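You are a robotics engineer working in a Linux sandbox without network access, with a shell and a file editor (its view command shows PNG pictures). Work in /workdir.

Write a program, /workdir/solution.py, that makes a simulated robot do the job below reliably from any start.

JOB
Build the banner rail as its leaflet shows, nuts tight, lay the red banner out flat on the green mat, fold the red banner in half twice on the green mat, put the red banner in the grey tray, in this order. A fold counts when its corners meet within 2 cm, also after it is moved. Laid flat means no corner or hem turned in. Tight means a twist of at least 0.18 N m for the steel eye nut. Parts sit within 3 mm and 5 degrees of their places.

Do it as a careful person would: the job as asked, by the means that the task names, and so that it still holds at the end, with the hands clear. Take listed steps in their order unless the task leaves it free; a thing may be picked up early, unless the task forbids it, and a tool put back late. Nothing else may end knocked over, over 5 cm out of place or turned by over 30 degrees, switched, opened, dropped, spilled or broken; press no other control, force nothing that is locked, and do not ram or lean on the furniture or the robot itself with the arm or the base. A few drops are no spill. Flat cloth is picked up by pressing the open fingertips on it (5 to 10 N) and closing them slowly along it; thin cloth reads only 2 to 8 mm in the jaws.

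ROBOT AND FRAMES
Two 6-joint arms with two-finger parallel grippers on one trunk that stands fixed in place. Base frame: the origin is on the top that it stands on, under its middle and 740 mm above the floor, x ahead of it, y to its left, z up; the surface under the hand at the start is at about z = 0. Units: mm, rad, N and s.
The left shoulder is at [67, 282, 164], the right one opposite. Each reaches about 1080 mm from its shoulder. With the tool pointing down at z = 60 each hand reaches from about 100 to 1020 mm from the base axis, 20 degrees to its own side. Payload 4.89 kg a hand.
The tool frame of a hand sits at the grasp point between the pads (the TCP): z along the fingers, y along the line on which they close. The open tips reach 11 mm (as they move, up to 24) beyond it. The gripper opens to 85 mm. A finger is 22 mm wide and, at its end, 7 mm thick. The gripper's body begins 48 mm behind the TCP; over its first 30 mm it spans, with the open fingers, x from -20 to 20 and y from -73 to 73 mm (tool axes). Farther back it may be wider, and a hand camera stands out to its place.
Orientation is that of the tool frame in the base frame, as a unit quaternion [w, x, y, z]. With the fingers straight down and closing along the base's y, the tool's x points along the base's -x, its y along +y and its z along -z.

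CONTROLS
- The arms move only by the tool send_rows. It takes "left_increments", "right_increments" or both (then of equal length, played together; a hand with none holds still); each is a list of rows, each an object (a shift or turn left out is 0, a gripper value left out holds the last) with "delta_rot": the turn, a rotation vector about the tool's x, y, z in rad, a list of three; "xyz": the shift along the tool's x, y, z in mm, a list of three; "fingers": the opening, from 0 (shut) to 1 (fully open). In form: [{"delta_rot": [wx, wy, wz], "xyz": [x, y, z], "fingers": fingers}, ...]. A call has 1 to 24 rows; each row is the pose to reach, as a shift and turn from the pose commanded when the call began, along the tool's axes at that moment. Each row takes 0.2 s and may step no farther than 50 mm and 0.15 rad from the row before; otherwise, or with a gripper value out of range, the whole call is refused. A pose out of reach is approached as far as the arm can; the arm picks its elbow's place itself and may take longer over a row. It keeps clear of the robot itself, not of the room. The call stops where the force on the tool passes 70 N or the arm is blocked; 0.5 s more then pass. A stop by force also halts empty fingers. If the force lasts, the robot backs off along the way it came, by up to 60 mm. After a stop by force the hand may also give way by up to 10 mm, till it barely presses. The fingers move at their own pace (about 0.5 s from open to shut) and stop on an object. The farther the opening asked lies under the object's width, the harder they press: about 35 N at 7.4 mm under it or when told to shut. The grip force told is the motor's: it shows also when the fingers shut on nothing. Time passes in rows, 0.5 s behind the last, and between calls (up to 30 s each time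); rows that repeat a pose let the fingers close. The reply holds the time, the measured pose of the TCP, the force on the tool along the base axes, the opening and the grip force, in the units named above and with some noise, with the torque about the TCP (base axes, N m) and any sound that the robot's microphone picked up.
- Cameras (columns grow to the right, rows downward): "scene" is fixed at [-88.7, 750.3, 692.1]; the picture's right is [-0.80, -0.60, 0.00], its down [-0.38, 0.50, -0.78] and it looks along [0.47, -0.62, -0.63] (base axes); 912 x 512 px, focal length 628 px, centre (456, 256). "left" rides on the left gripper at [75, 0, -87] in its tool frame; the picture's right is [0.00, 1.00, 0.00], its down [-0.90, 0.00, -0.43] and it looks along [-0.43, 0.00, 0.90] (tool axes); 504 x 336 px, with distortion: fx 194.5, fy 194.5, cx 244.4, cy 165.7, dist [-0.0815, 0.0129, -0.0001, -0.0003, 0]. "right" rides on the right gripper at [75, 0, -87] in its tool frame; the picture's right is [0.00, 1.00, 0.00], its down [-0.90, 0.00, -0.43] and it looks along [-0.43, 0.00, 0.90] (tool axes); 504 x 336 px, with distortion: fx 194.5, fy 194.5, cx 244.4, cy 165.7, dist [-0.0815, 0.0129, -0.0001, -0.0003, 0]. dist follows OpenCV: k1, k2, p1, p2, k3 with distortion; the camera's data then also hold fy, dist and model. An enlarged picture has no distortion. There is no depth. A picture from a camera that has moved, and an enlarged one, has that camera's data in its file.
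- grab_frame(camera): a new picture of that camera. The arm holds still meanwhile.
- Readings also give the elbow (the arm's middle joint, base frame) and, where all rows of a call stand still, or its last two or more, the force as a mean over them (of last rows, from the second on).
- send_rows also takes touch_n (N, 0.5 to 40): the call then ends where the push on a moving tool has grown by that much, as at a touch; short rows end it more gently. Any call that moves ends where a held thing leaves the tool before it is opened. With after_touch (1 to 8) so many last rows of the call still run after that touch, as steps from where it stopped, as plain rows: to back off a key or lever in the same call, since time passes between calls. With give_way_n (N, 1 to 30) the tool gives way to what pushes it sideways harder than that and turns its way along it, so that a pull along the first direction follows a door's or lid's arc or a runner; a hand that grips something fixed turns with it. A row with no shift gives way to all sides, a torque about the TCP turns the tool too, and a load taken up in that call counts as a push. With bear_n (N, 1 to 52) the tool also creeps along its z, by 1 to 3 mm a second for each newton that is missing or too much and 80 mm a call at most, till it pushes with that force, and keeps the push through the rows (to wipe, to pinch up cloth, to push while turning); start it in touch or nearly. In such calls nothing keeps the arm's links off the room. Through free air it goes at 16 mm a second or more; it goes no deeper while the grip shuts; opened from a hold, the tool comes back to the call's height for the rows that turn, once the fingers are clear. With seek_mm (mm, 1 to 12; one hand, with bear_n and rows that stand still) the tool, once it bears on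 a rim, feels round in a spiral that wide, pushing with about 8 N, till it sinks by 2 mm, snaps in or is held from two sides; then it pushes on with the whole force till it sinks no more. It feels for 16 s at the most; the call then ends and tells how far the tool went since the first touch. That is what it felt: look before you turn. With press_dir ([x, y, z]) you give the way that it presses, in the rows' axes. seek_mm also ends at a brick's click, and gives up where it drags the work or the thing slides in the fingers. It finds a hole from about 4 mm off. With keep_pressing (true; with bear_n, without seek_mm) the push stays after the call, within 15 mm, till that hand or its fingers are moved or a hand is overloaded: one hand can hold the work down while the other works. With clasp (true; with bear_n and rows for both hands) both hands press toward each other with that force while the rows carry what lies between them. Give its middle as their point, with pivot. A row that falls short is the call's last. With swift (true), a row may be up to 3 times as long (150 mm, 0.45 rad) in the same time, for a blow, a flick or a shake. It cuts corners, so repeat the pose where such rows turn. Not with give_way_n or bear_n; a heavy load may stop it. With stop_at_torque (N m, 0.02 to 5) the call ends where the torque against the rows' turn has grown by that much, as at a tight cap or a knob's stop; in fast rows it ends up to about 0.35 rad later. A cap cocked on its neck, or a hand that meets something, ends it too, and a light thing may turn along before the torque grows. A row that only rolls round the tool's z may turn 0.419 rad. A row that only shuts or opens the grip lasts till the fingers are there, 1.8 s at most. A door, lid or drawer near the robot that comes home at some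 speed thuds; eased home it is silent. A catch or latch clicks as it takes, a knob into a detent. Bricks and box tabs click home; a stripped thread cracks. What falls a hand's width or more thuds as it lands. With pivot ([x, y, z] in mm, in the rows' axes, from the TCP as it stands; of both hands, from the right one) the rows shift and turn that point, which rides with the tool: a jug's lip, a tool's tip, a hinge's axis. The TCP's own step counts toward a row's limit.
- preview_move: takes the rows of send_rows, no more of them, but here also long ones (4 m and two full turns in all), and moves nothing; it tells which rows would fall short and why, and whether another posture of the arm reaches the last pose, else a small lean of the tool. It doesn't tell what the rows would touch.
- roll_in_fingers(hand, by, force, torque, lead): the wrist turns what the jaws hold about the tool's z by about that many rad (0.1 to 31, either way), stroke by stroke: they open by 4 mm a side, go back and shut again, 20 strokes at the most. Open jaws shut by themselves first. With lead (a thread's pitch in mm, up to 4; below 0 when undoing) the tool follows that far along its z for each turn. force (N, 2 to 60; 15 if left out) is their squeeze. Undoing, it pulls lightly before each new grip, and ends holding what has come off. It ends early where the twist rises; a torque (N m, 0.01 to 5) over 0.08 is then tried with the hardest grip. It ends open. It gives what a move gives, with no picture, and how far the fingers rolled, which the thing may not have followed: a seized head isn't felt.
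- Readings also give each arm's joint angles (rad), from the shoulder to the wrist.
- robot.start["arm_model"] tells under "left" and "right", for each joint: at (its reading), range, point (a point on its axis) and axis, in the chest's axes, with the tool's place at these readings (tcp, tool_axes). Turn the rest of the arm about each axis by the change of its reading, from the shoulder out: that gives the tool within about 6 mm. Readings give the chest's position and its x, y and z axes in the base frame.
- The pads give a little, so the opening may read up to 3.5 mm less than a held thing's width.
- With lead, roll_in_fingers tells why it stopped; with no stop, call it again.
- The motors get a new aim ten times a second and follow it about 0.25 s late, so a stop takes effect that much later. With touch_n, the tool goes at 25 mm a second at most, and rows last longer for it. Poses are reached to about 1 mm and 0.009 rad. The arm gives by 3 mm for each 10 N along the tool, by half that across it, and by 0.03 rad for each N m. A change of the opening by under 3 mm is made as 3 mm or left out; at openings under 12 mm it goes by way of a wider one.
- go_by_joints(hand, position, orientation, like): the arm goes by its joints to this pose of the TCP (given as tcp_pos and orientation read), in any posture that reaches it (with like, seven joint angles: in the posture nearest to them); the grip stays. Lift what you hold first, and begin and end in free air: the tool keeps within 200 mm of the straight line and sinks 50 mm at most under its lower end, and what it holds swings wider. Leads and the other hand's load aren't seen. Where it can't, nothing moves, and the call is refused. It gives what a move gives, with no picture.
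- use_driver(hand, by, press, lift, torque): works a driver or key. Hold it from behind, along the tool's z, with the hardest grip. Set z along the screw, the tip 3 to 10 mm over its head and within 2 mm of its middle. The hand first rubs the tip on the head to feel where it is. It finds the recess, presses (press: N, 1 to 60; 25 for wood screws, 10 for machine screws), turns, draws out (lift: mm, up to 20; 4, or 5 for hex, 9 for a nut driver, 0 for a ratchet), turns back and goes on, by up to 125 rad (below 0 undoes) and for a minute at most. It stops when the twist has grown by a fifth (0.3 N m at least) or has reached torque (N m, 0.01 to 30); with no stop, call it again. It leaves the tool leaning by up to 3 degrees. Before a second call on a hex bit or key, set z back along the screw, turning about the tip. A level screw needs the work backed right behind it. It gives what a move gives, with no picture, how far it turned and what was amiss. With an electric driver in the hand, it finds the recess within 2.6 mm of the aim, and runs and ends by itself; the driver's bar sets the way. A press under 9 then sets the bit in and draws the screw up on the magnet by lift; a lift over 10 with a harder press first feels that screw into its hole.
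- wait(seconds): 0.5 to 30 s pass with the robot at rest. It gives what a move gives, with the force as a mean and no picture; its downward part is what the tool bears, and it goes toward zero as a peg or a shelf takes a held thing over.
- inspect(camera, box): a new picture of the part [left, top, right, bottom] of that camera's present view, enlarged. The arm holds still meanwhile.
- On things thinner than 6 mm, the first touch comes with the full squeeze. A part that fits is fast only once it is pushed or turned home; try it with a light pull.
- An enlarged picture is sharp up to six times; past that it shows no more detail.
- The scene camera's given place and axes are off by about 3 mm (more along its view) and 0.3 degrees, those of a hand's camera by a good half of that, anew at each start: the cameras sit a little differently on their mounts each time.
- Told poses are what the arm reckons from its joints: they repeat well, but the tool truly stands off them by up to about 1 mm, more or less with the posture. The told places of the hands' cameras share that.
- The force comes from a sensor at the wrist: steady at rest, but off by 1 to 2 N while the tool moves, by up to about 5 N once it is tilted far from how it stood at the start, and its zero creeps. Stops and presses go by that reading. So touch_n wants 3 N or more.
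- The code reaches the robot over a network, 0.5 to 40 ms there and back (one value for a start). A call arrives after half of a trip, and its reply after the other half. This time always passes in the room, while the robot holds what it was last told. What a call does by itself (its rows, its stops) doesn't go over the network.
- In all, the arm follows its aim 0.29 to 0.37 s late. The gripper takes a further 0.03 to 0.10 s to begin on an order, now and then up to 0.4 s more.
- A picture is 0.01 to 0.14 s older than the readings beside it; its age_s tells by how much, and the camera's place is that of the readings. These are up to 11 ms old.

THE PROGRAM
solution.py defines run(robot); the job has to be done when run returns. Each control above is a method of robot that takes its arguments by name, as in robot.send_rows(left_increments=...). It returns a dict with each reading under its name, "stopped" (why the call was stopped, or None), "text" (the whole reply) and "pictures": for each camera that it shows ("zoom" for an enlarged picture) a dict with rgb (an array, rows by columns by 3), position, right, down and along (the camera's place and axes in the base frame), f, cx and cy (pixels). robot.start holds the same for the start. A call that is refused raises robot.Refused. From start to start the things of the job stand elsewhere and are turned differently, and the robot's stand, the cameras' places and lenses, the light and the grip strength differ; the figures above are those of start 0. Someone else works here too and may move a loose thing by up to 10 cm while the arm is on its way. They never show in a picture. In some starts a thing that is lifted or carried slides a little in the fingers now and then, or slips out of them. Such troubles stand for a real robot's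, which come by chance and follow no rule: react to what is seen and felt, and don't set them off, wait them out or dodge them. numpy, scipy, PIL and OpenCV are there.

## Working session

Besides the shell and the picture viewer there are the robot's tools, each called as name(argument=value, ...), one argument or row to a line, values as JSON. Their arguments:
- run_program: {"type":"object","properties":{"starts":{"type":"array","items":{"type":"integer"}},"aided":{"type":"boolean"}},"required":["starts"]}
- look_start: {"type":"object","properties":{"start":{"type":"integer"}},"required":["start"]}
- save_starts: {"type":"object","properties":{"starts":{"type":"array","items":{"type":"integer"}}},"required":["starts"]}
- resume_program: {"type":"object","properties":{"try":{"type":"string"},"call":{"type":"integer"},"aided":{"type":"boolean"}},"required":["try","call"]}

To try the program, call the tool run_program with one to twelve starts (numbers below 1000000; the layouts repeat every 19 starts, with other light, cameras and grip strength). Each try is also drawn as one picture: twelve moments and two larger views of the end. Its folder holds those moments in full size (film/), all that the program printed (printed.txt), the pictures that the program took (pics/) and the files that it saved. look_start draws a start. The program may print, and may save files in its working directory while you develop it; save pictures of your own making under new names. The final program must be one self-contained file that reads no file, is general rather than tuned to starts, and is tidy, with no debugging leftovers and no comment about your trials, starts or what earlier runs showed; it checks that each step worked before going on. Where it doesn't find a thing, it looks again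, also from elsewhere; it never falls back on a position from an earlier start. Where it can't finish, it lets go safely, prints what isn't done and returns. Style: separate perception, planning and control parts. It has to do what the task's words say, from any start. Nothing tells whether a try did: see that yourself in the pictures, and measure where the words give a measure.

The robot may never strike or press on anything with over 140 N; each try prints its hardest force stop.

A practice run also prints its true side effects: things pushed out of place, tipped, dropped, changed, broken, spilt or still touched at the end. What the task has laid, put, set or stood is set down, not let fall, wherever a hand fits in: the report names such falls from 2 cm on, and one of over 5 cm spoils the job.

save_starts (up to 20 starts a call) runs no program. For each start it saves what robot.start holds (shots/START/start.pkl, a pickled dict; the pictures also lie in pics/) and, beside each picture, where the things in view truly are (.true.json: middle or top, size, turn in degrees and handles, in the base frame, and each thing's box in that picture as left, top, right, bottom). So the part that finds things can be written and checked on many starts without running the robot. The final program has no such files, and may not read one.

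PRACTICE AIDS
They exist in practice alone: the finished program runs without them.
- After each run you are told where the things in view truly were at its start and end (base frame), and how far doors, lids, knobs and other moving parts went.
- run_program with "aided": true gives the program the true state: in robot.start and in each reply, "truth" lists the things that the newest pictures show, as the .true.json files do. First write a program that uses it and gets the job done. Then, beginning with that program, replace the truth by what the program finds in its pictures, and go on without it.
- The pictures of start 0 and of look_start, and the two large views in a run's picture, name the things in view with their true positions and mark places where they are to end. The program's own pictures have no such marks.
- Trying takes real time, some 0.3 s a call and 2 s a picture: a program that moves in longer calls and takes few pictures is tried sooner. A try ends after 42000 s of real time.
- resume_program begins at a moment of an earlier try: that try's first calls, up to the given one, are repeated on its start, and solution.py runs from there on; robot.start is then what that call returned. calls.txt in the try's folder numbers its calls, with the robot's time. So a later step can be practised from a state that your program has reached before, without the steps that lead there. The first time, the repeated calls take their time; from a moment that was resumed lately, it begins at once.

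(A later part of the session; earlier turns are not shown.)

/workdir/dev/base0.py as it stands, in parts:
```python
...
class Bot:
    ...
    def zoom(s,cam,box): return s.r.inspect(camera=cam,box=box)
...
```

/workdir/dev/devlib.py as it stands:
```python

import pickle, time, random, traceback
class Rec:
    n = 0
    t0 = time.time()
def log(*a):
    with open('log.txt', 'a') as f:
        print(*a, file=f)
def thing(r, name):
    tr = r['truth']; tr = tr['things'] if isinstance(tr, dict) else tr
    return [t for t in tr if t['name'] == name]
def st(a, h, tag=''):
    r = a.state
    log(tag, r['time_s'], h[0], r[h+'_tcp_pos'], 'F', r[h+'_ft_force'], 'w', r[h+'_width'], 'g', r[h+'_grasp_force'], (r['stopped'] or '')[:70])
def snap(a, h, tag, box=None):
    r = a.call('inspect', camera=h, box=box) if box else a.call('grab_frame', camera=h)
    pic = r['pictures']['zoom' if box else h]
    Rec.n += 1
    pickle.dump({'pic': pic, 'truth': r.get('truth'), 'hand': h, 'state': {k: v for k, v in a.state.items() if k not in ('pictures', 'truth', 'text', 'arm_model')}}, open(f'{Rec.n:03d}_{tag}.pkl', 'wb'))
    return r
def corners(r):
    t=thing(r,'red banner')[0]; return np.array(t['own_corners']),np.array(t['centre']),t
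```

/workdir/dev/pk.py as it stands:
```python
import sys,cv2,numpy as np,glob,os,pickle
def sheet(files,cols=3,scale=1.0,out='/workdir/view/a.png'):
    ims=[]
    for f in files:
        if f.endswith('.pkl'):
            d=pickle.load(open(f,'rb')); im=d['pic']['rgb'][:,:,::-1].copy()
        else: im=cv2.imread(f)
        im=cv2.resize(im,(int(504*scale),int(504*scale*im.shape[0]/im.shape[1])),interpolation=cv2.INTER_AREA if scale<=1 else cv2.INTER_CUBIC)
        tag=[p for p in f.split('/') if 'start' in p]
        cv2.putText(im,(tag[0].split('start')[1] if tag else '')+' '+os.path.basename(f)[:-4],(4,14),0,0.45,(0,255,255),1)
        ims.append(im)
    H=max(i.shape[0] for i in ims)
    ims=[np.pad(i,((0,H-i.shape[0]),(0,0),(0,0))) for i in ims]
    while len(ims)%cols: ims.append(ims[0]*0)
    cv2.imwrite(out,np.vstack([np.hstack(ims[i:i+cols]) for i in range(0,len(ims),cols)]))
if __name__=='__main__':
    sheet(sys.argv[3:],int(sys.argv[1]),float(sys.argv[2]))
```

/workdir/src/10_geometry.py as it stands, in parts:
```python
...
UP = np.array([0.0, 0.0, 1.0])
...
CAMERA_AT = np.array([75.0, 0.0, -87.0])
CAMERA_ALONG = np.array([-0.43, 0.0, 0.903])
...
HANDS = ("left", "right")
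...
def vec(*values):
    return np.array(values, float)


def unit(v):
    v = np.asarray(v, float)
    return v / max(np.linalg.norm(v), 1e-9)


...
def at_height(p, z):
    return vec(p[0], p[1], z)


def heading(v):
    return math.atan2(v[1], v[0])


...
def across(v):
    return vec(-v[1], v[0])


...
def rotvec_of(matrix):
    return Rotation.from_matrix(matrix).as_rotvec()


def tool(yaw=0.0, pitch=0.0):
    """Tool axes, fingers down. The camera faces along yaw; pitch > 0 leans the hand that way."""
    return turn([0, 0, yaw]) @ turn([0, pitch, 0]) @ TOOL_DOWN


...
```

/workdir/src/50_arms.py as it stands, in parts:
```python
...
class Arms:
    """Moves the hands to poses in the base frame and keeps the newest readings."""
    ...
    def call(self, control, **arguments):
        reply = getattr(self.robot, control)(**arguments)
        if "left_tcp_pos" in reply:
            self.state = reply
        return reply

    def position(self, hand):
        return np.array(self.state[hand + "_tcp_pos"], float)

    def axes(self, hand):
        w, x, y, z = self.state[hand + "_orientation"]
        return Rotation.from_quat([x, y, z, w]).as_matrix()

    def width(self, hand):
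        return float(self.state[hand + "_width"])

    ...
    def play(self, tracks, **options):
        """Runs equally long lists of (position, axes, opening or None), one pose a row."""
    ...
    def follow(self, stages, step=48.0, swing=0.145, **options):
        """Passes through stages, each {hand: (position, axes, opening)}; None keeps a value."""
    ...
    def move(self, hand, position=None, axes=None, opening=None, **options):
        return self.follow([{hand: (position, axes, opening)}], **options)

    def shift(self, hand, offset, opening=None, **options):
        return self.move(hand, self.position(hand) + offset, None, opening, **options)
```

```bash
cd /workdir
python3 dev/pk.py 6 0.62 runs/006_start{0,1,4,6,7}/*_{diag,flat0,flat1}.pkl runs/006_start0/*fold*.pkl runs/006_start8/*trail.pkl runs/006_start2/00[24]*pile.pkl; grep -B3 -A2 -i "force\b\|blocked\|70" runs/006_start18/log.txt | grep -v "changed by" | cut -c1-200 | head -8
```

```text
pinch A fast 44 dt=2.0 6.4 r [502.0, -150.7, 39.3] F [0.6, 0.6, -0.1] w 0.0 g 15.3 
lifted A fast 44 7.5 r [501.7, -151.3, 69.8] F [-0.4, 0.0, 0.3] w 0.0 g 14.5 
pile [[352.0, -218.0, 4.0], [454.0, -201.0, 4.0], [516.0, -176.0, 4.0], [430.0, 8.0, 4.0]] 0.28 67.0
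pinch A fast 44 dt=2.1 14.1 r [487.8, -154.8, 39.8] F [-0.5, 0.0, 0.1] w 1.7 g 19.7 
lifted A fast 44 15.1 r [487.7, -154.7, 70.0] F [-0.2, 0.5, -0.4] w 1.7 g 19.3 
up 17.6 r [370.4, 10.3, 519.5] F [0.2, 0.1, -0.3] w 1.7 g 19.9 
trail 21.2 r [372.7, -329.4, 229.4] F [0.2, 0.5, -0.2] w 1.7 g 19.8 
touch 23.7 l [323.4, -260.1, 110.8] F [0.2, -0.3, 0.0] w 50.3 g 0.1 
```

View /workdir/view/a.png

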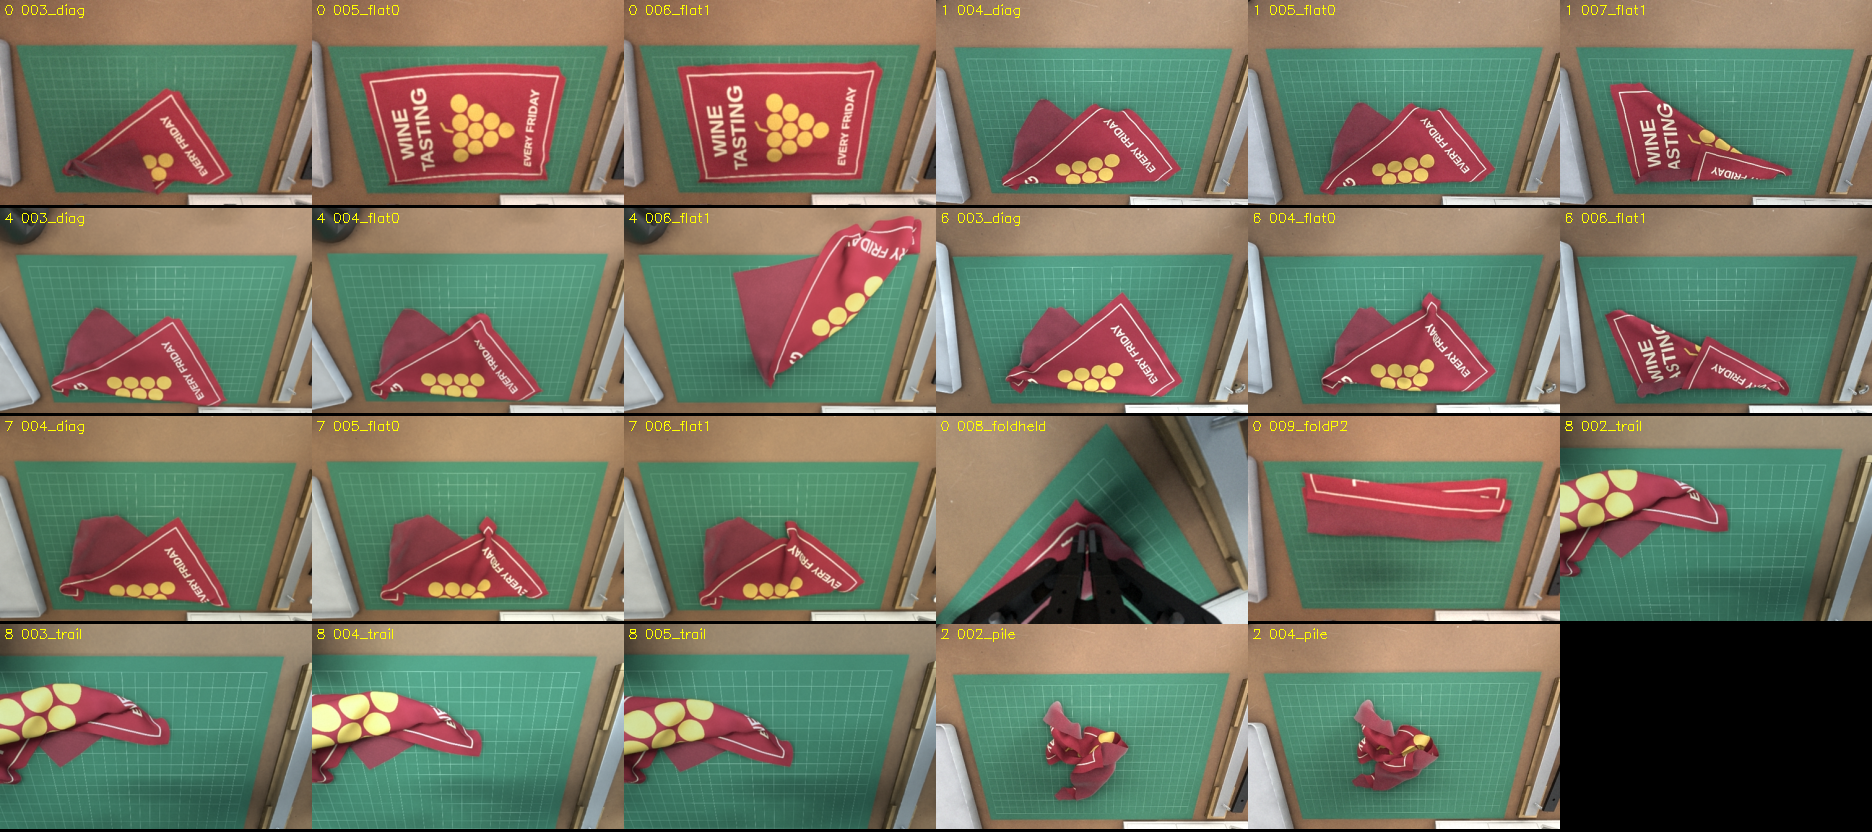

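```bash
cd /workdir; grep -n inspect runs/006_start0/calls.txt | tr '\n' ';'; grep -E "^flat" runs/006_start0/log.txt; tail -12 runs/006_start18/calls.txt | tr '\n' ';'; grep -v "changed by" runs/006_start18/log.txt | tail -12 | cut -c1-170
python3 - <<'EOF'
import pickle,cv2,numpy as np
d=pickle.load(open('/workdir/runs/006_start0/006_flat1.pkl','rb'))
EOF
cat > dev/e4.py <<'EOF'
def aim(a,h,P,dist,yaw,pitch,**k):
    R=tool(yaw,pitch); return a.move(h,np.array(P,float)-R@CAMERA_ALONG*dist-R@CAMERA_AT,R,**k)
def zoomat(a,h,P,half,tag):
    R=a.axes(h); d=R.T@(np.array(P,float)-a.position(h))-CAMERA_AT
    z=d@CAMERA_ALONG; u=244.4+194.5*d[1]/z; v=165.7+194.5*(d@vec(-0.903,0,-0.43))/z; w=194.5*half/z
    return snap(a,h,tag,[u-1.5*w,v-w,u+1.5*w,v+w])
def run(robot):
    log(time.time())
    a=Arms(robot)
    r=snap(a,'right','flat',[100,0,390,190]); C,c,t=corners(r); log(t)
    idx=sorted(range(4),key=lambda i:C[i,0]); near=sorted(idx[:2],key=lambda i:-C[i,1])
    c0=C[near[1]]
    # right hand pinches near the right near corner closing along x; left looks along -y
    for n,(off,yaw,op) in enumerate([((45,60),math.pi/2,44),((12,130),math.pi/2,44)]):
        p=c0[:2]+vec(*off)
        a.follow([{'right':(at_height(p,110),tool(yaw),op)},{'right':(at_height(p,34),)}],step=90,swing=0.3)
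        aim(a,'left',at_height(p,10),300,-math.pi/2,-0.55,step=90,swing=0.3)
        a.move('right',at_height(p,15),touch_n=4); st(a,'right','touch')
        q=a.position('right')-UP*1.5; R=a.axes('right')
        for k,w in enumerate((op,32,22,14,0)):
            a.play({'right':[(q+UP*0.25*k+vec(0,0.6*(-1)**k,0),R,w)]}); st(a,'right','close')
            zoomat(a,'left',at_height(p,18),32,f'p{n}_{w}')
        a.shift('right',UP*25); st(a,'right','lift')
        zoomat(a,'left',at_height(p,25),32,f'p{n}_lift')
        a.shift('right',-UP*20); a.move('right',opening=50); a.shift('right',UP*60)
    log(time.time())
EOF
cat src/10_geometry.py src/50_arms.py dev/devlib.py dev/e4.py > solution.py
```

```text
2:2 2.3 s inspect;9:9 16.3 s inspect;20:20 36.1 s inspect;34:34 59.0 s inspect;42:42 70.4 s inspect;50:50 81.8 s inspect;60:60 97.3 s inspect;flat0 [[498.0, 111.0, 10.0], [258.0, 90.0, 4.0], [251.0, -324.0, 8.0], [507.0, -312.0, 21.0]] 0.94 21.0
flat1 [[498.0, 119.0, 6.0], [239.0, 100.0, 4.0], [240.0, -310.0, 8.0], [499.0, -313.0, 23.0]] 0.97 23.0
flat2 [[474.0, 130.0, 6.0], [256.0, 106.0, 7.0], [231.0, -294.0, 8.0], [494.0, -303.0, 21.0]] 0.9 38.0
27 37.3 s inspect;28 38.8 s send_rows;29 39.6 s send_rows;30 42.7 s send_rows;31 43.7 s send_rows;32 45.2 s send_rows;33 45.2 s inspect;34 46.8 s send_rows;35 47.8 s send_rows;36 50.4 s send_rows;37 51.5 s send_rows;38 52.7 s send_rows;touch 23.7 l [323.4, -260.1, 110.8] F [0.2, -0.3, 0.0] w 50.3 g 0.1 
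pinch C wig 50 dt=2.9 26.6 l [322.9, -259.5, 122.6] F [-0.6, 0.3, -0.1] w 0.0 g 15.5 
lifted C wig 50 27.6 l [321.8, -258.8, 143.6] F [-2.7, 3.5, -8.6] w 0.0 g 15.5 
touch 31.5 l [326.0, -256.4, 112.6] F [-0.3, 0.0, 0.2] w 37.7 g 0.0 
pinch C wig 38 dt=3.3 34.8 l [325.8, -256.2, 124.9] F [0.0, -0.2, 0.3] w 0.0 g 16.1 
lifted C wig 38 35.8 l [324.2, -255.2, 146.8] F [-3.3, 4.8, -10.2] w 0.0 g 16.2 
touch 39.6 l [328.5, -257.9, 113.6] F [-2.1, 2.1, 1.0] w 50.3 g 0.1 
pinch C rise 50 dt=3.1 42.7 l [328.6, -257.4, 125.0] F [-3.1, 0.1, -1.2] w 0.0 g 16.4 
lifted C rise 50 43.7 l [327.7, -255.5, 144.3] F [-5.0, 4.6, -11.7] w 0.0 g 16.3 
pinch C wig 38 dt=2.6 50.4 l [334.4, -238.3, 139.8] F [0.0, -0.3, -0.1] w 0.0 g 16.3 
lifted C wig 38 51.5 l [332.7, -236.3, 163.1] F [-4.2, 4.6, -10.8] w 0.0 g 15.7 
real 563.7307715415955
```

resume_program(
  try="runs/006_start0",
  call=42,
  aided=true,
)

```text
start 0: the program ran to its end; ended at 100 s after 37 calls; force stops 3, the hardest at 141 N; side effects: none; picture: runs/007_start0/film.png
truly, at the start (base frame, mm): black clamp strip middle [348.0, 297.0, 5.0], turned 1.0 degrees; white nylon spacer middle [368.0, 423.0, 5.0], turned 15.0 degrees; steel eye nut middle [274.0, 437.0, 8.0], turned 161.0 degrees; steel eye nut middle [389.0, 364.0, 8.0], turned 29.0 degrees; red banner middle [347.0, -36.0, 23.0], its own corners [[218.0, -102.0, 4.0], [331.0, -54.0, 4.0], [498.0, -105.0, 4.0], [369.0, 24.0, 39.0]], 24% lying open; green mat top [372.0, -100.0, 3.0], turned -90.0 degrees; grey tray top [327.0, -535.0, 4.0], turned -103.0 degrees; banner rail leaflet middle [644.0, 200.0, 133.0], turned -90.0 degrees; banner rail middle [372.0, 235.0, 29.0], turned 0.0 degrees
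truly, at the end (base frame, mm): black clamp strip middle [348.0, 297.0, 5.0], turned 1.0 degrees; white nylon spacer middle [368.0, 423.0, 5.0], turned 15.0 degrees; steel eye nut middle [274.0, 437.0, 8.0], turned 161.0 degrees; steel eye nut middle [389.0, 364.0, 8.0], turned 29.0 degrees; red banner middle [357.0, -103.0, 6.0], its own corners [[495.0, 110.0, 6.0], [234.0, 98.0, 4.0], [208.0, -291.0, 7.0], [469.0, -322.0, 21.0]], 93% lying open; green mat top [372.0, -100.0, 3.0], turned -90.0 degrees; grey tray top [327.0, -535.0, 4.0], turned -103.0 degrees; banner rail middle [372.0, 235.0, 29.0], turned 0.0 degrees; grey tray middle [327.0, -535.0, 18.0], turned -103.0 degrees
```

```bash
cd /workdir; d=$(ls -d runs/* | tail -1); cut -c1-110 $d/log.txt; python3 dev/pk.py 6 0.62 $d/*_p[01]*.pkl
```

```text
1798675589.7844598
{'name': 'red banner', 'centre': [370.0, -99.0, 5.0], 'corners': [[247.0, 111.0, 13.0], [240.0, -310.0, 8.0], 
touch 76.0 r [285.4, -249.7, 26.3] F [0.6, -0.1, 1.6] w 44.0 g 0.3 stopped in row 1 (right hand): the force on
close 76.9 r [285.3, -249.3, 26.1] F [0.8, -2.1, 7.1] w 44.0 g 1.0 
close 78.6 r [285.3, -249.7, 27.4] F [-6.8, 0.5, 32.7] w 31.6 g 0.4 
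close 79.6 r [284.9, -249.5, 28.1] F [0.8, -0.4, 3.5] w 22.0 g 0.7 
close 81.1 r [285.1, -250.1, 29.5] F [-0.1, 0.1, 2.9] w 12.8 g 0.0 stopped in row 1 (right hand): the force on
close 82.5 r [288.1, -248.3, 28.6] F [0.7, 0.0, 1.0] w 2.0 g 35.1 stopped in row 1 (right hand): the force on 
lift 83.5 r [287.8, -248.8, 52.9] F [0.3, 0.2, -0.2] w 2.0 g 34.8 
touch 90.5 r [251.8, -180.0, 26.5] F [0.5, 0.4, 1.6] w 44.0 g 0.6 stopped in row 1 (right hand): the force on 
close 91.4 r [251.8, -180.0, 26.3] F [0.6, 0.0, 4.3] w 44.4 g 0.5 
close 92.4 r [252.4, -179.6, 27.6] F [1.9, 1.5, 8.5] w 31.2 g 2.6 
close 93.4 r [251.9, -179.8, 27.9] F [-6.7, -5.3, 30.3] w 21.2 g 0.6 
close 94.9 r [253.4, -179.6, 28.5] F [3.8, 2.8, 6.8] w 13.2 g 1.1 stopped in row 1 (right hand): the force on 
close 95.9 r [251.6, -179.2, 28.8] F [1.1, 0.4, 2.3] w 2.8 g 6.0 
lift 96.9 r [251.1, -179.4, 50.3] F [0.2, 0.3, -0.1] w 2.8 g 6.2 
1798675821.2234395
```

View /workdir/view/a.png

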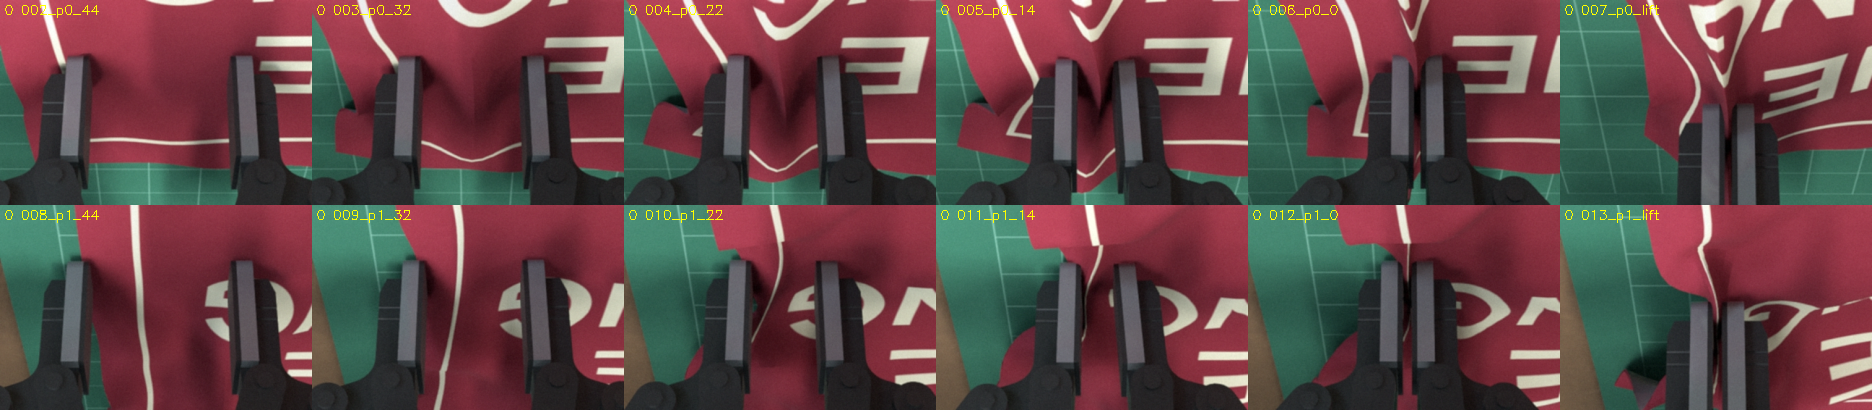

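```bash
cd /workdir
cat > dev/e5.py <<'EOF'
WIDE=[100,0,390,190]
def pinch(a,T,opening=50,tag='',n=4,bear=6):
    a.follow([{h:(at_height(p,90),tool(y),opening) for h,(p,y) in T.items()},{h:(at_height(p,32),) for h,(p,y) in T.items()}],step=90,swing=0.3)
    t=a.state['time_s']
    rows=[{}]*3+[{'fingers':opening/85*(1-k/n)} for k in range(1,n+1)]
    a.call('send_rows',**{h+'_increments':rows for h in T},bear_n=bear)
    for h in T: st(a,h,f'pinch {tag} {opening} dt={a.state["time_s"]-t:.1f}')
    a.follow([{h:(a.position(h)+UP*25,) for h in T}],step=13)
    for h in T: st(a,h,f'lifted {tag}')
    return {h:a.width(h)>0.5 for h in T}
def view(a,M,tag):
    a.follow([{h:(at_height(a.position(h),max(150,a.position(h)[2])),) for h in HANDS},{'left':(vec(330,330,330),tool(0),85),'right':(vec(M[0]-20,M[1],370),tool(0),85)}],step=100,swing=0.3)
    r=snap(a,'right',tag,WIDE); log(tag,corners(r)[2]['own_corners'],corners(r)[2]['lies_open'],corners(r)[2]['top_z']); return r
def release(a,hs,opening=45):
    a.follow([dict({h:(None,None,opening) for h in hs},rows=1),{h:(a.position(h)+UP*60,) for h in hs}])
def reachmap(a):
    for h,pts,yaws in (('right',[(225,-262),(200,-262),(200,-300),(180,-330),(250,-420),(300,-600),(500,-600),(37,172),(67,291),(121,293),(492,285)],(0,math.pi/2,-math.pi/2,-2.9)),('left',[(37,172),(40,226),(79,264),(121,293),(171,362),(176,391),(198,357),(214,421),(228,432),(242,399),(202,185),(593,460)],(0,math.pi/2,-math.pi/2,2.9))):
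        for p in pts:
            out=[]
            for y in yaws:
                p0,R0=a.position(h),a.axes(h)
                rows=[{'xyz':(R0.T@(at_height(p,z)-p0)).tolist(),'delta_rot':rotvec_of(R0.T@tool(y)).tolist()} for z in (250,28)]
                t=a.call('preview_move',**{h+'_increments':rows})['text']
                out.append('ok' if t.startswith('every row') else t.replace('\n',' ')[:230])
            log('reach',h,p,out)
def run(robot):
    a=Arms(robot); M=vec(372,-100)
    reachmap(a)
    r=snap(a,'right','flat',WIDE); C,c,t=corners(r)
    idx=sorted(range(4),key=lambda i:C[i,0]); near=sorted(idx[:2],key=lambda i:-C[i,1]); far=sorted(idx[2:],key=lambda i:-C[i,1])
    ex=unit((C[far].mean(0)-C[near].mean(0))[:2]); ey=across(ex); y0=heading(ex)
    T={};G={}
    for h,s,i,j in zip(HANDS,(1,-1),near,far):
        T[h]=(C[i][:2]+ex*3-s*ey*35,y0); G[h]=C[j][:2]-s*ey*35
    ok=pinch(a,T,50,'F1'); snap(a,'right','held'); snap(a,'left','held')
    if all(ok.values()):
        S=[]
        for f,z in ((0.15,85),(0.35,125),(0.55,125),(0.8,85),(1.0,38)):
            S.append({h:(at_height(T[h][0]+(G[h]-T[h][0])*f,z),tool(y0,0.5*f)) for h in HANDS})
        a.follow(S,step=35); st(a,'left','folded')
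        log('held',corners(a.state)[2]['own_corners'])
        snap(a,'left','foldheld');snap(a,'right','foldheld')
    release(a,HANDS)
    r=view(a,M,'fold1'); C=corners(r)[0]
    log('RESULT',[(C[i]-C[j]).tolist() for i,j in zip(far,near)])
    p=C[[near[0],far[0]]].mean(0)[:2]-ex*45-ey*3; g=C[[near[1],far[1]]].mean(0)[:2]-ex*45
    ok=pinch(a,{'right':(p,y0-math.pi/2)},56,'F2'); snap(a,'right','held2')
    S=[{'right':(at_height(p+(g-p)*f,z),tool(y0-math.pi/2,0.5*f))} for f,z in ((0.15,110),(0.35,180),(0.55,180),(0.8,110),(1.0,42))]
    a.follow(S,step=40); snap(a,'right','fold2held'); release(a,['right'])
    r=view(a,M,'fold2')
EOF
cat src/10_geometry.py src/50_arms.py dev/devlib.py dev/e5.py > solution.py
```

```text
(no output)
```

resume_program(
  try="runs/006_start0",
  call=42,
  aided=true,
)

```text
start 0: the program ran to its end; ended at 101 s after 110 calls; force stops 0; side effects: none; picture: runs/008_start0/film.png
truly, at the start (base frame, mm): black clamp strip middle [348.0, 297.0, 5.0], turned 1.0 degrees; white nylon spacer middle [368.0, 423.0, 5.0], turned 15.0 degrees; steel eye nut middle [274.0, 437.0, 8.0], turned 161.0 degrees; steel eye nut middle [389.0, 364.0, 8.0], turned 29.0 degrees; red banner middle [347.0, -36.0, 23.0], its own corners [[218.0, -102.0, 4.0], [331.0, -54.0, 4.0], [498.0, -105.0, 4.0], [369.0, 24.0, 39.0]], 24% lying open; green mat top [372.0, -100.0, 3.0], turned -90.0 degrees; grey tray top [327.0, -535.0, 4.0], turned -103.0 degrees; banner rail leaflet middle [644.0, 200.0, 133.0], turned -90.0 degrees; banner rail middle [372.0, 235.0, 29.0], turned 0.0 degrees
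truly, at the end (base frame, mm): black clamp strip middle [348.0, 297.0, 5.0], turned 1.0 degrees; white nylon spacer middle [121.0, 293.0, 5.0], turned 81.0 degrees; white nylon spacer middle [368.0, 423.0, 5.0], turned 15.0 degrees; steel eye nut middle [274.0, 437.0, 8.0], turned 161.0 degrees; steel eye nut middle [389.0, 364.0, 8.0], turned 29.0 degrees; red banner middle [365.0, -88.0, 6.0], its own corners [[491.0, 129.0, 5.0], [298.0, 106.0, 4.0], [227.0, -293.0, 8.0], [488.0, -305.0, 21.0]], 91% lying open; green mat top [372.0, -100.0, 3.0], turned -90.0 degrees; grey tray top [327.0, -535.0, 4.0], turned -103.0 degrees; banner rail middle [372.0, 235.0, 29.0], turned 0.0 degrees; banner rail leaflet middle [644.0, 200.0, 133.0], turned -90.0 degrees
```

```bash
cd /workdir; d=$(ls -d runs/* | tail -1); grep -v ^reach $d/log.txt | cut -c1-150 ; grep -m1 "^reach.*short" $d/log.txt | cut -c1-500; grep ^reach $d/log.txt | sed -E "s/\"/'/g; s/'[^']{12,}[^,]*'/X/g" | cut -c1-100; python3 dev/pk.py 5 0.72 $d/*.pkl
```

```text
pinch F1 50 dt=3.5 79.3 l [242.7, 66.8, 28.7] F [-2.1, 1.3, 14.1] w 2.4 g 34.6 
pinch F1 50 dt=3.5 79.3 r [248.7, -273.6, 37.6] F [0.2, 0.2, -0.2] w 0.0 g 25.3 
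lifted F1 80.6 l [242.7, 66.7, 51.6] F [1.3, -0.5, -0.6] w 2.4 g 35.0 
lifted F1 80.6 r [240.3, -275.2, 55.6] F [0.1, 0.1, 0.3] w 0.0 g 25.2 
fold1 [[502.0, 127.0, 7.0], [233.0, 115.0, 4.0], [227.0, -293.0, 8.0], [485.0, -305.0, 22.0]] 0.96 22.0
RESULT [[269.0, 12.0, 3.0], [258.0, -12.0, 14.0]]
pinch F2 56 dt=7.9 94.4 r [323.7, 119.5, 28.5] F [0.9, 0.2, 6.8] w 7.6 g 28.0 
lifted F2 95.5 r [323.4, 119.4, 50.4] F [0.2, 0.2, -0.2] w 7.6 g 27.2 
fold2 [[491.0, 129.0, 5.0], [298.0, 106.0, 4.0], [227.0, -293.0, 8.0], [488.0, -305.0, 21.0]] 0.91 37.0
reach right (225, -262) ["right hand would fall short: row 2 (row 2: the arm would meet the robot's body; short by 46.0 mm and 0.0 rad; no clear posture reaches the last pose from here; it does with the tool turned by [-0.262, 0.0, 0.0] rad about the base ", "right hand would fall short: row 2 (row 2: the arm would meet the robot's body; short by 22.0 mm and 0.0 rad; no clear posture reaches the last pose from here; it does with the tool turned by [0.0, -0.262, 0.0] rad about the base ", "right 
reach right (225, -262) [Xs body; short by 46.0 mm and 0.0 rad; no clear posture reaches the last po
reach right (200, -262) [Xs body; short by 96.0 mm and 0.0 rad; no clear posture reaches the last po
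reach right (200, -300) [Xs body; short by 128.0 mm and 0.0 rad; no clear posture reaches the last p
reach right (180, -330) [Xs body; short by 216.0 mm and 0.0 rad; no clear posture reaches the last p
reach right (250, -420) [X, X, Xs body; short by 15.0 mm and 0.07 rad; no clear posture reaches the 
reach right (300, -600) ['ok', 'ok', 'ok', 'ok']
reach right (500, -600) ['ok', 'ok', 'ok', 'ok']
reach right (37, 172) [X, X, X, X]
reach right (67, 291) [X, X, X, X]
reach right (121, 293) [X, X, X, X]
reach right (492, 285) ['ok', 'ok', 'ok', X]
reach left (37, 172) ['ok', 'ok', 'ok', X]
reach left (40, 226) [X, X, Xs body; short by 87.0 mm and 0.0 rad; no clear posture reaches the last
reach left (79, 264) [Xs body; short by 201.0 mm and 0.0 rad; no clear posture reaches the last pose
reach left (121, 293) [X, Xs body; short by 21.0 mm and 0.14 rad; no clear posture reaches the last 
reach left (171, 362) [X, X, X, Xs body; short by 26.0 mm and 0.419 rad; no clear posture reaches th
reach left (176, 391) [X, X, X, Xs body; short by 49.0 mm and 0.785 rad; no clear posture reaches th
reach left (198, 357) [Xs body; short by 218.0 mm and 0.0 rad; no clear posture reaches the last pos
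reach left (214, 421) [Xs body; short by 42.0 mm and 0.0 rad; no clear posture reaches the last pose
reach left (228, 432) [Xs body; short by 39.0 mm and 0.0 rad; no clear posture reaches the last pose
reach left (242, 399) [Xs body; short by 3.0 mm and 0.0 rad; no clear posture reaches the last pose 
reach left (202, 185) ['ok', 'ok', 'ok', X]
reach left (593, 460) ['ok', 'ok', 'ok', 'ok']
```

View /workdir/view/a.png

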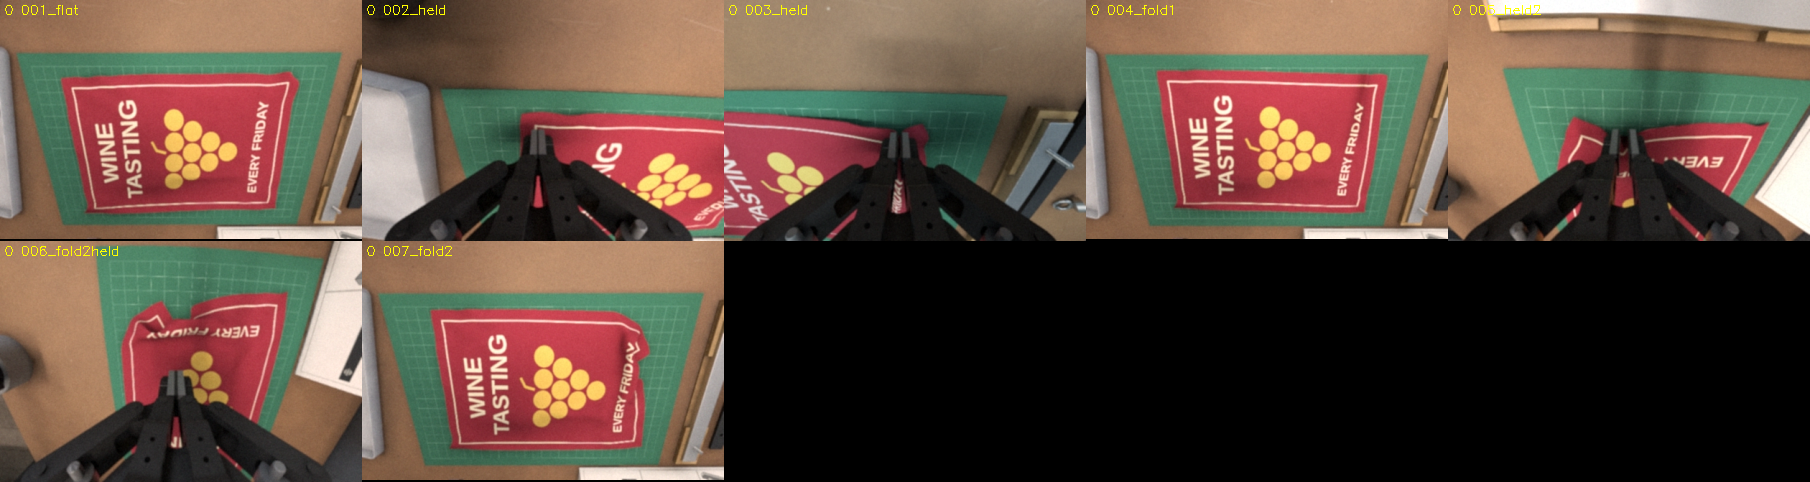

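```bash
cd /workdir; python3 - <<'EOF'
import re,ast
for l in open('runs/008_start0/log.txt'):
    if not l.startswith('reach'): continue
    head,rest=l.split('[',1); L=ast.literal_eval('['+rest)
    o=[]
    for t in L:
        if t=='ok': o.append('ok'); continue
        m=re.search(r'row (\d): (.*?); short by ([\d.]+) mm and ([\d.]+)',t); s=re.search(r'turned by (\[.*?\])',t)
        why=m.group(2) if m else t
        why={'the arm would meet the robot\'s body':'body'}.get(why,why[:34])
        o.append(f"r{m.group(1)} {why} {float(m.group(3)):.0f}/{m.group(4)} {s.group(1).replace('0.0','0').replace(' ','') if s else ('OTHER' if 'no clear' not in t else '')}" if m else t[:80])
    print(head[6:],' | '.join(o))
EOF
```

```text
right (225, -262)  r2 body 46/0.0 [-0.262,0,0] | r2 body 22/0.0 [0,-0.262,0] | r2 body 22/0.0 [0,0.262,0] | r2 body 22/0.0 [07,-0.262,0]
right (200, -262)  r2 body 96/0.0 [-0.262,0,0] | r2 body 115/0.0 [0,-0.262,0] | r2 body 115/0.0 [0,0.262,0] | r2 body 36/0.0 [-0.14,-0.227,0]
right (200, -300)  r2 body 128/0.0 [-0.524,0,0] | r2 body 191/0.0 [-0.192,-0.192,0] | r2 body 191/0.0 [0,0.262,0] | r2 body 104/0.0 [-0.14,-0.227,0]
right (180, -330)  r2 body 216/0.0 [-0.367,0.367,0] | r1 body 6/0.035 [-0.367,0.367,0] | r1 body 6/0.035 [-0.367,0.367,0] | r2 body 222/0.0 [-0.506,-0.122,0]
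right (250, -420)  r1 body 14/0.0 OTHER | r1 body 15/0.07 OTHER | r1 body 15/0.07 [0,0.262,0] | r1 body 14/0.122 [-0.262,-07,0]
right (300, -600)  ok | ok | ok | ok
right (500, -600)  ok | ok | ok | ok
right (37, 172)  r1 the arm would meet the other arm 29/0.0 [0.367,0.367,0] | r2 the arm would meet the other arm 178/0.0 [0,-0.524,0] | r2 the arm would meet the other arm 223/0.017  | r1 joint 6 at its end (1 is at the sh 146/0.977 [0.506,0.122,0]
right (67, 291)  r1 the arm would meet the other arm 93/0.0  | r1 the arm would meet the other arm 108/0.332  | r1 the arm would meet the other arm 91/0.279  | r1 joint 6 at its end (1 is at the sh 171/0.995 
right (121, 293)  r1 the arm would meet the other arm 12/0.0  | r1 the arm would meet the other arm 71/0.227  | r1 the arm would meet the other arm 67/0.227  | r1 joint 6 at its end (1 is at the sh 154/0.96 
right (492, 285)  ok | ok | ok | r1 joint 6 at its end (1 is at the sh 93/0.646 OTHER
left (37, 172)  ok | ok | ok | r1 joint 6 at its end (1 is at the sh 69/0.576 OTHER
left (40, 226)  r2 body 125/0.0 OTHER | r2 body 44/0.0 OTHER | r2 body 87/0.0 [0.192,0.192,0] | r1 joint 6 at its end (1 is at the sh 48/0.436 OTHER
left (79, 264)  r2 body 201/0.0 [0.367,0.367,0] | r1 body 3/0.017 [0.192,-0.192,0] | r2 body 223/0.017 [0.367,0.367,0] | r1 joint 6 at its end (1 is at the sh 14/0.14 [0.262,-07,0]
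left (121, 293)  r2 body 215/0.0  | r1 body 21/0.14 [0.367,0.367,0] | r1 body 21/0.14 [0.367,0.367,0] | r2 body 221/0.0 
left (171, 362)  r1 body 27/0.0  | r1 body 26/0.227  | r1 body 25/0.209  | r1 body 26/0.419 [0.506,-0.122,0]
left (176, 391)  r1 body 49/0.0  | r1 body 49/0.419  | r1 body 49/0.401  | r1 body 49/0.785 [0.122,0.506,0]
left (198, 357)  r2 body 218/0.0 [0,0.524,0] | r2 body 222/0.0 [0,0.524,0] | r2 body 222/0.0 [0,0.524,0] | r2 body 222/0.0 [0.506,-0.122,0]
left (214, 421)  r1 body 42/0.0 [-0.367,0.367,0] | r1 body 43/0.384 [0,0.524,0] | r1 body 42/0.384 [0,0.524,0] | r1 body 42/0.733 [0.227,0.14,0]
left (228, 432)  r1 body 39/0.0 [-0.367,0.367,0] | r1 body 38/0.349 [-0.367,0.367,0] | r1 body 38/0.349 [0,0.524,0] | r1 body 38/0.663 [0.227,0.14,0]
left (242, 399)  r1 body 3/0.0 [0,0.262,0] | r2 body 219/0.035 [0,0.262,0] | r2 body 219/0.035 [0,0.262,0] | r2 body 222/0.052 [0.262,-07,0]
left (202, 185)  ok | ok | ok | r1 joint 6 at its end (1 is at the sh 21/0.262 OTHER
left (593, 460)  ok | ok | ok | ok
```

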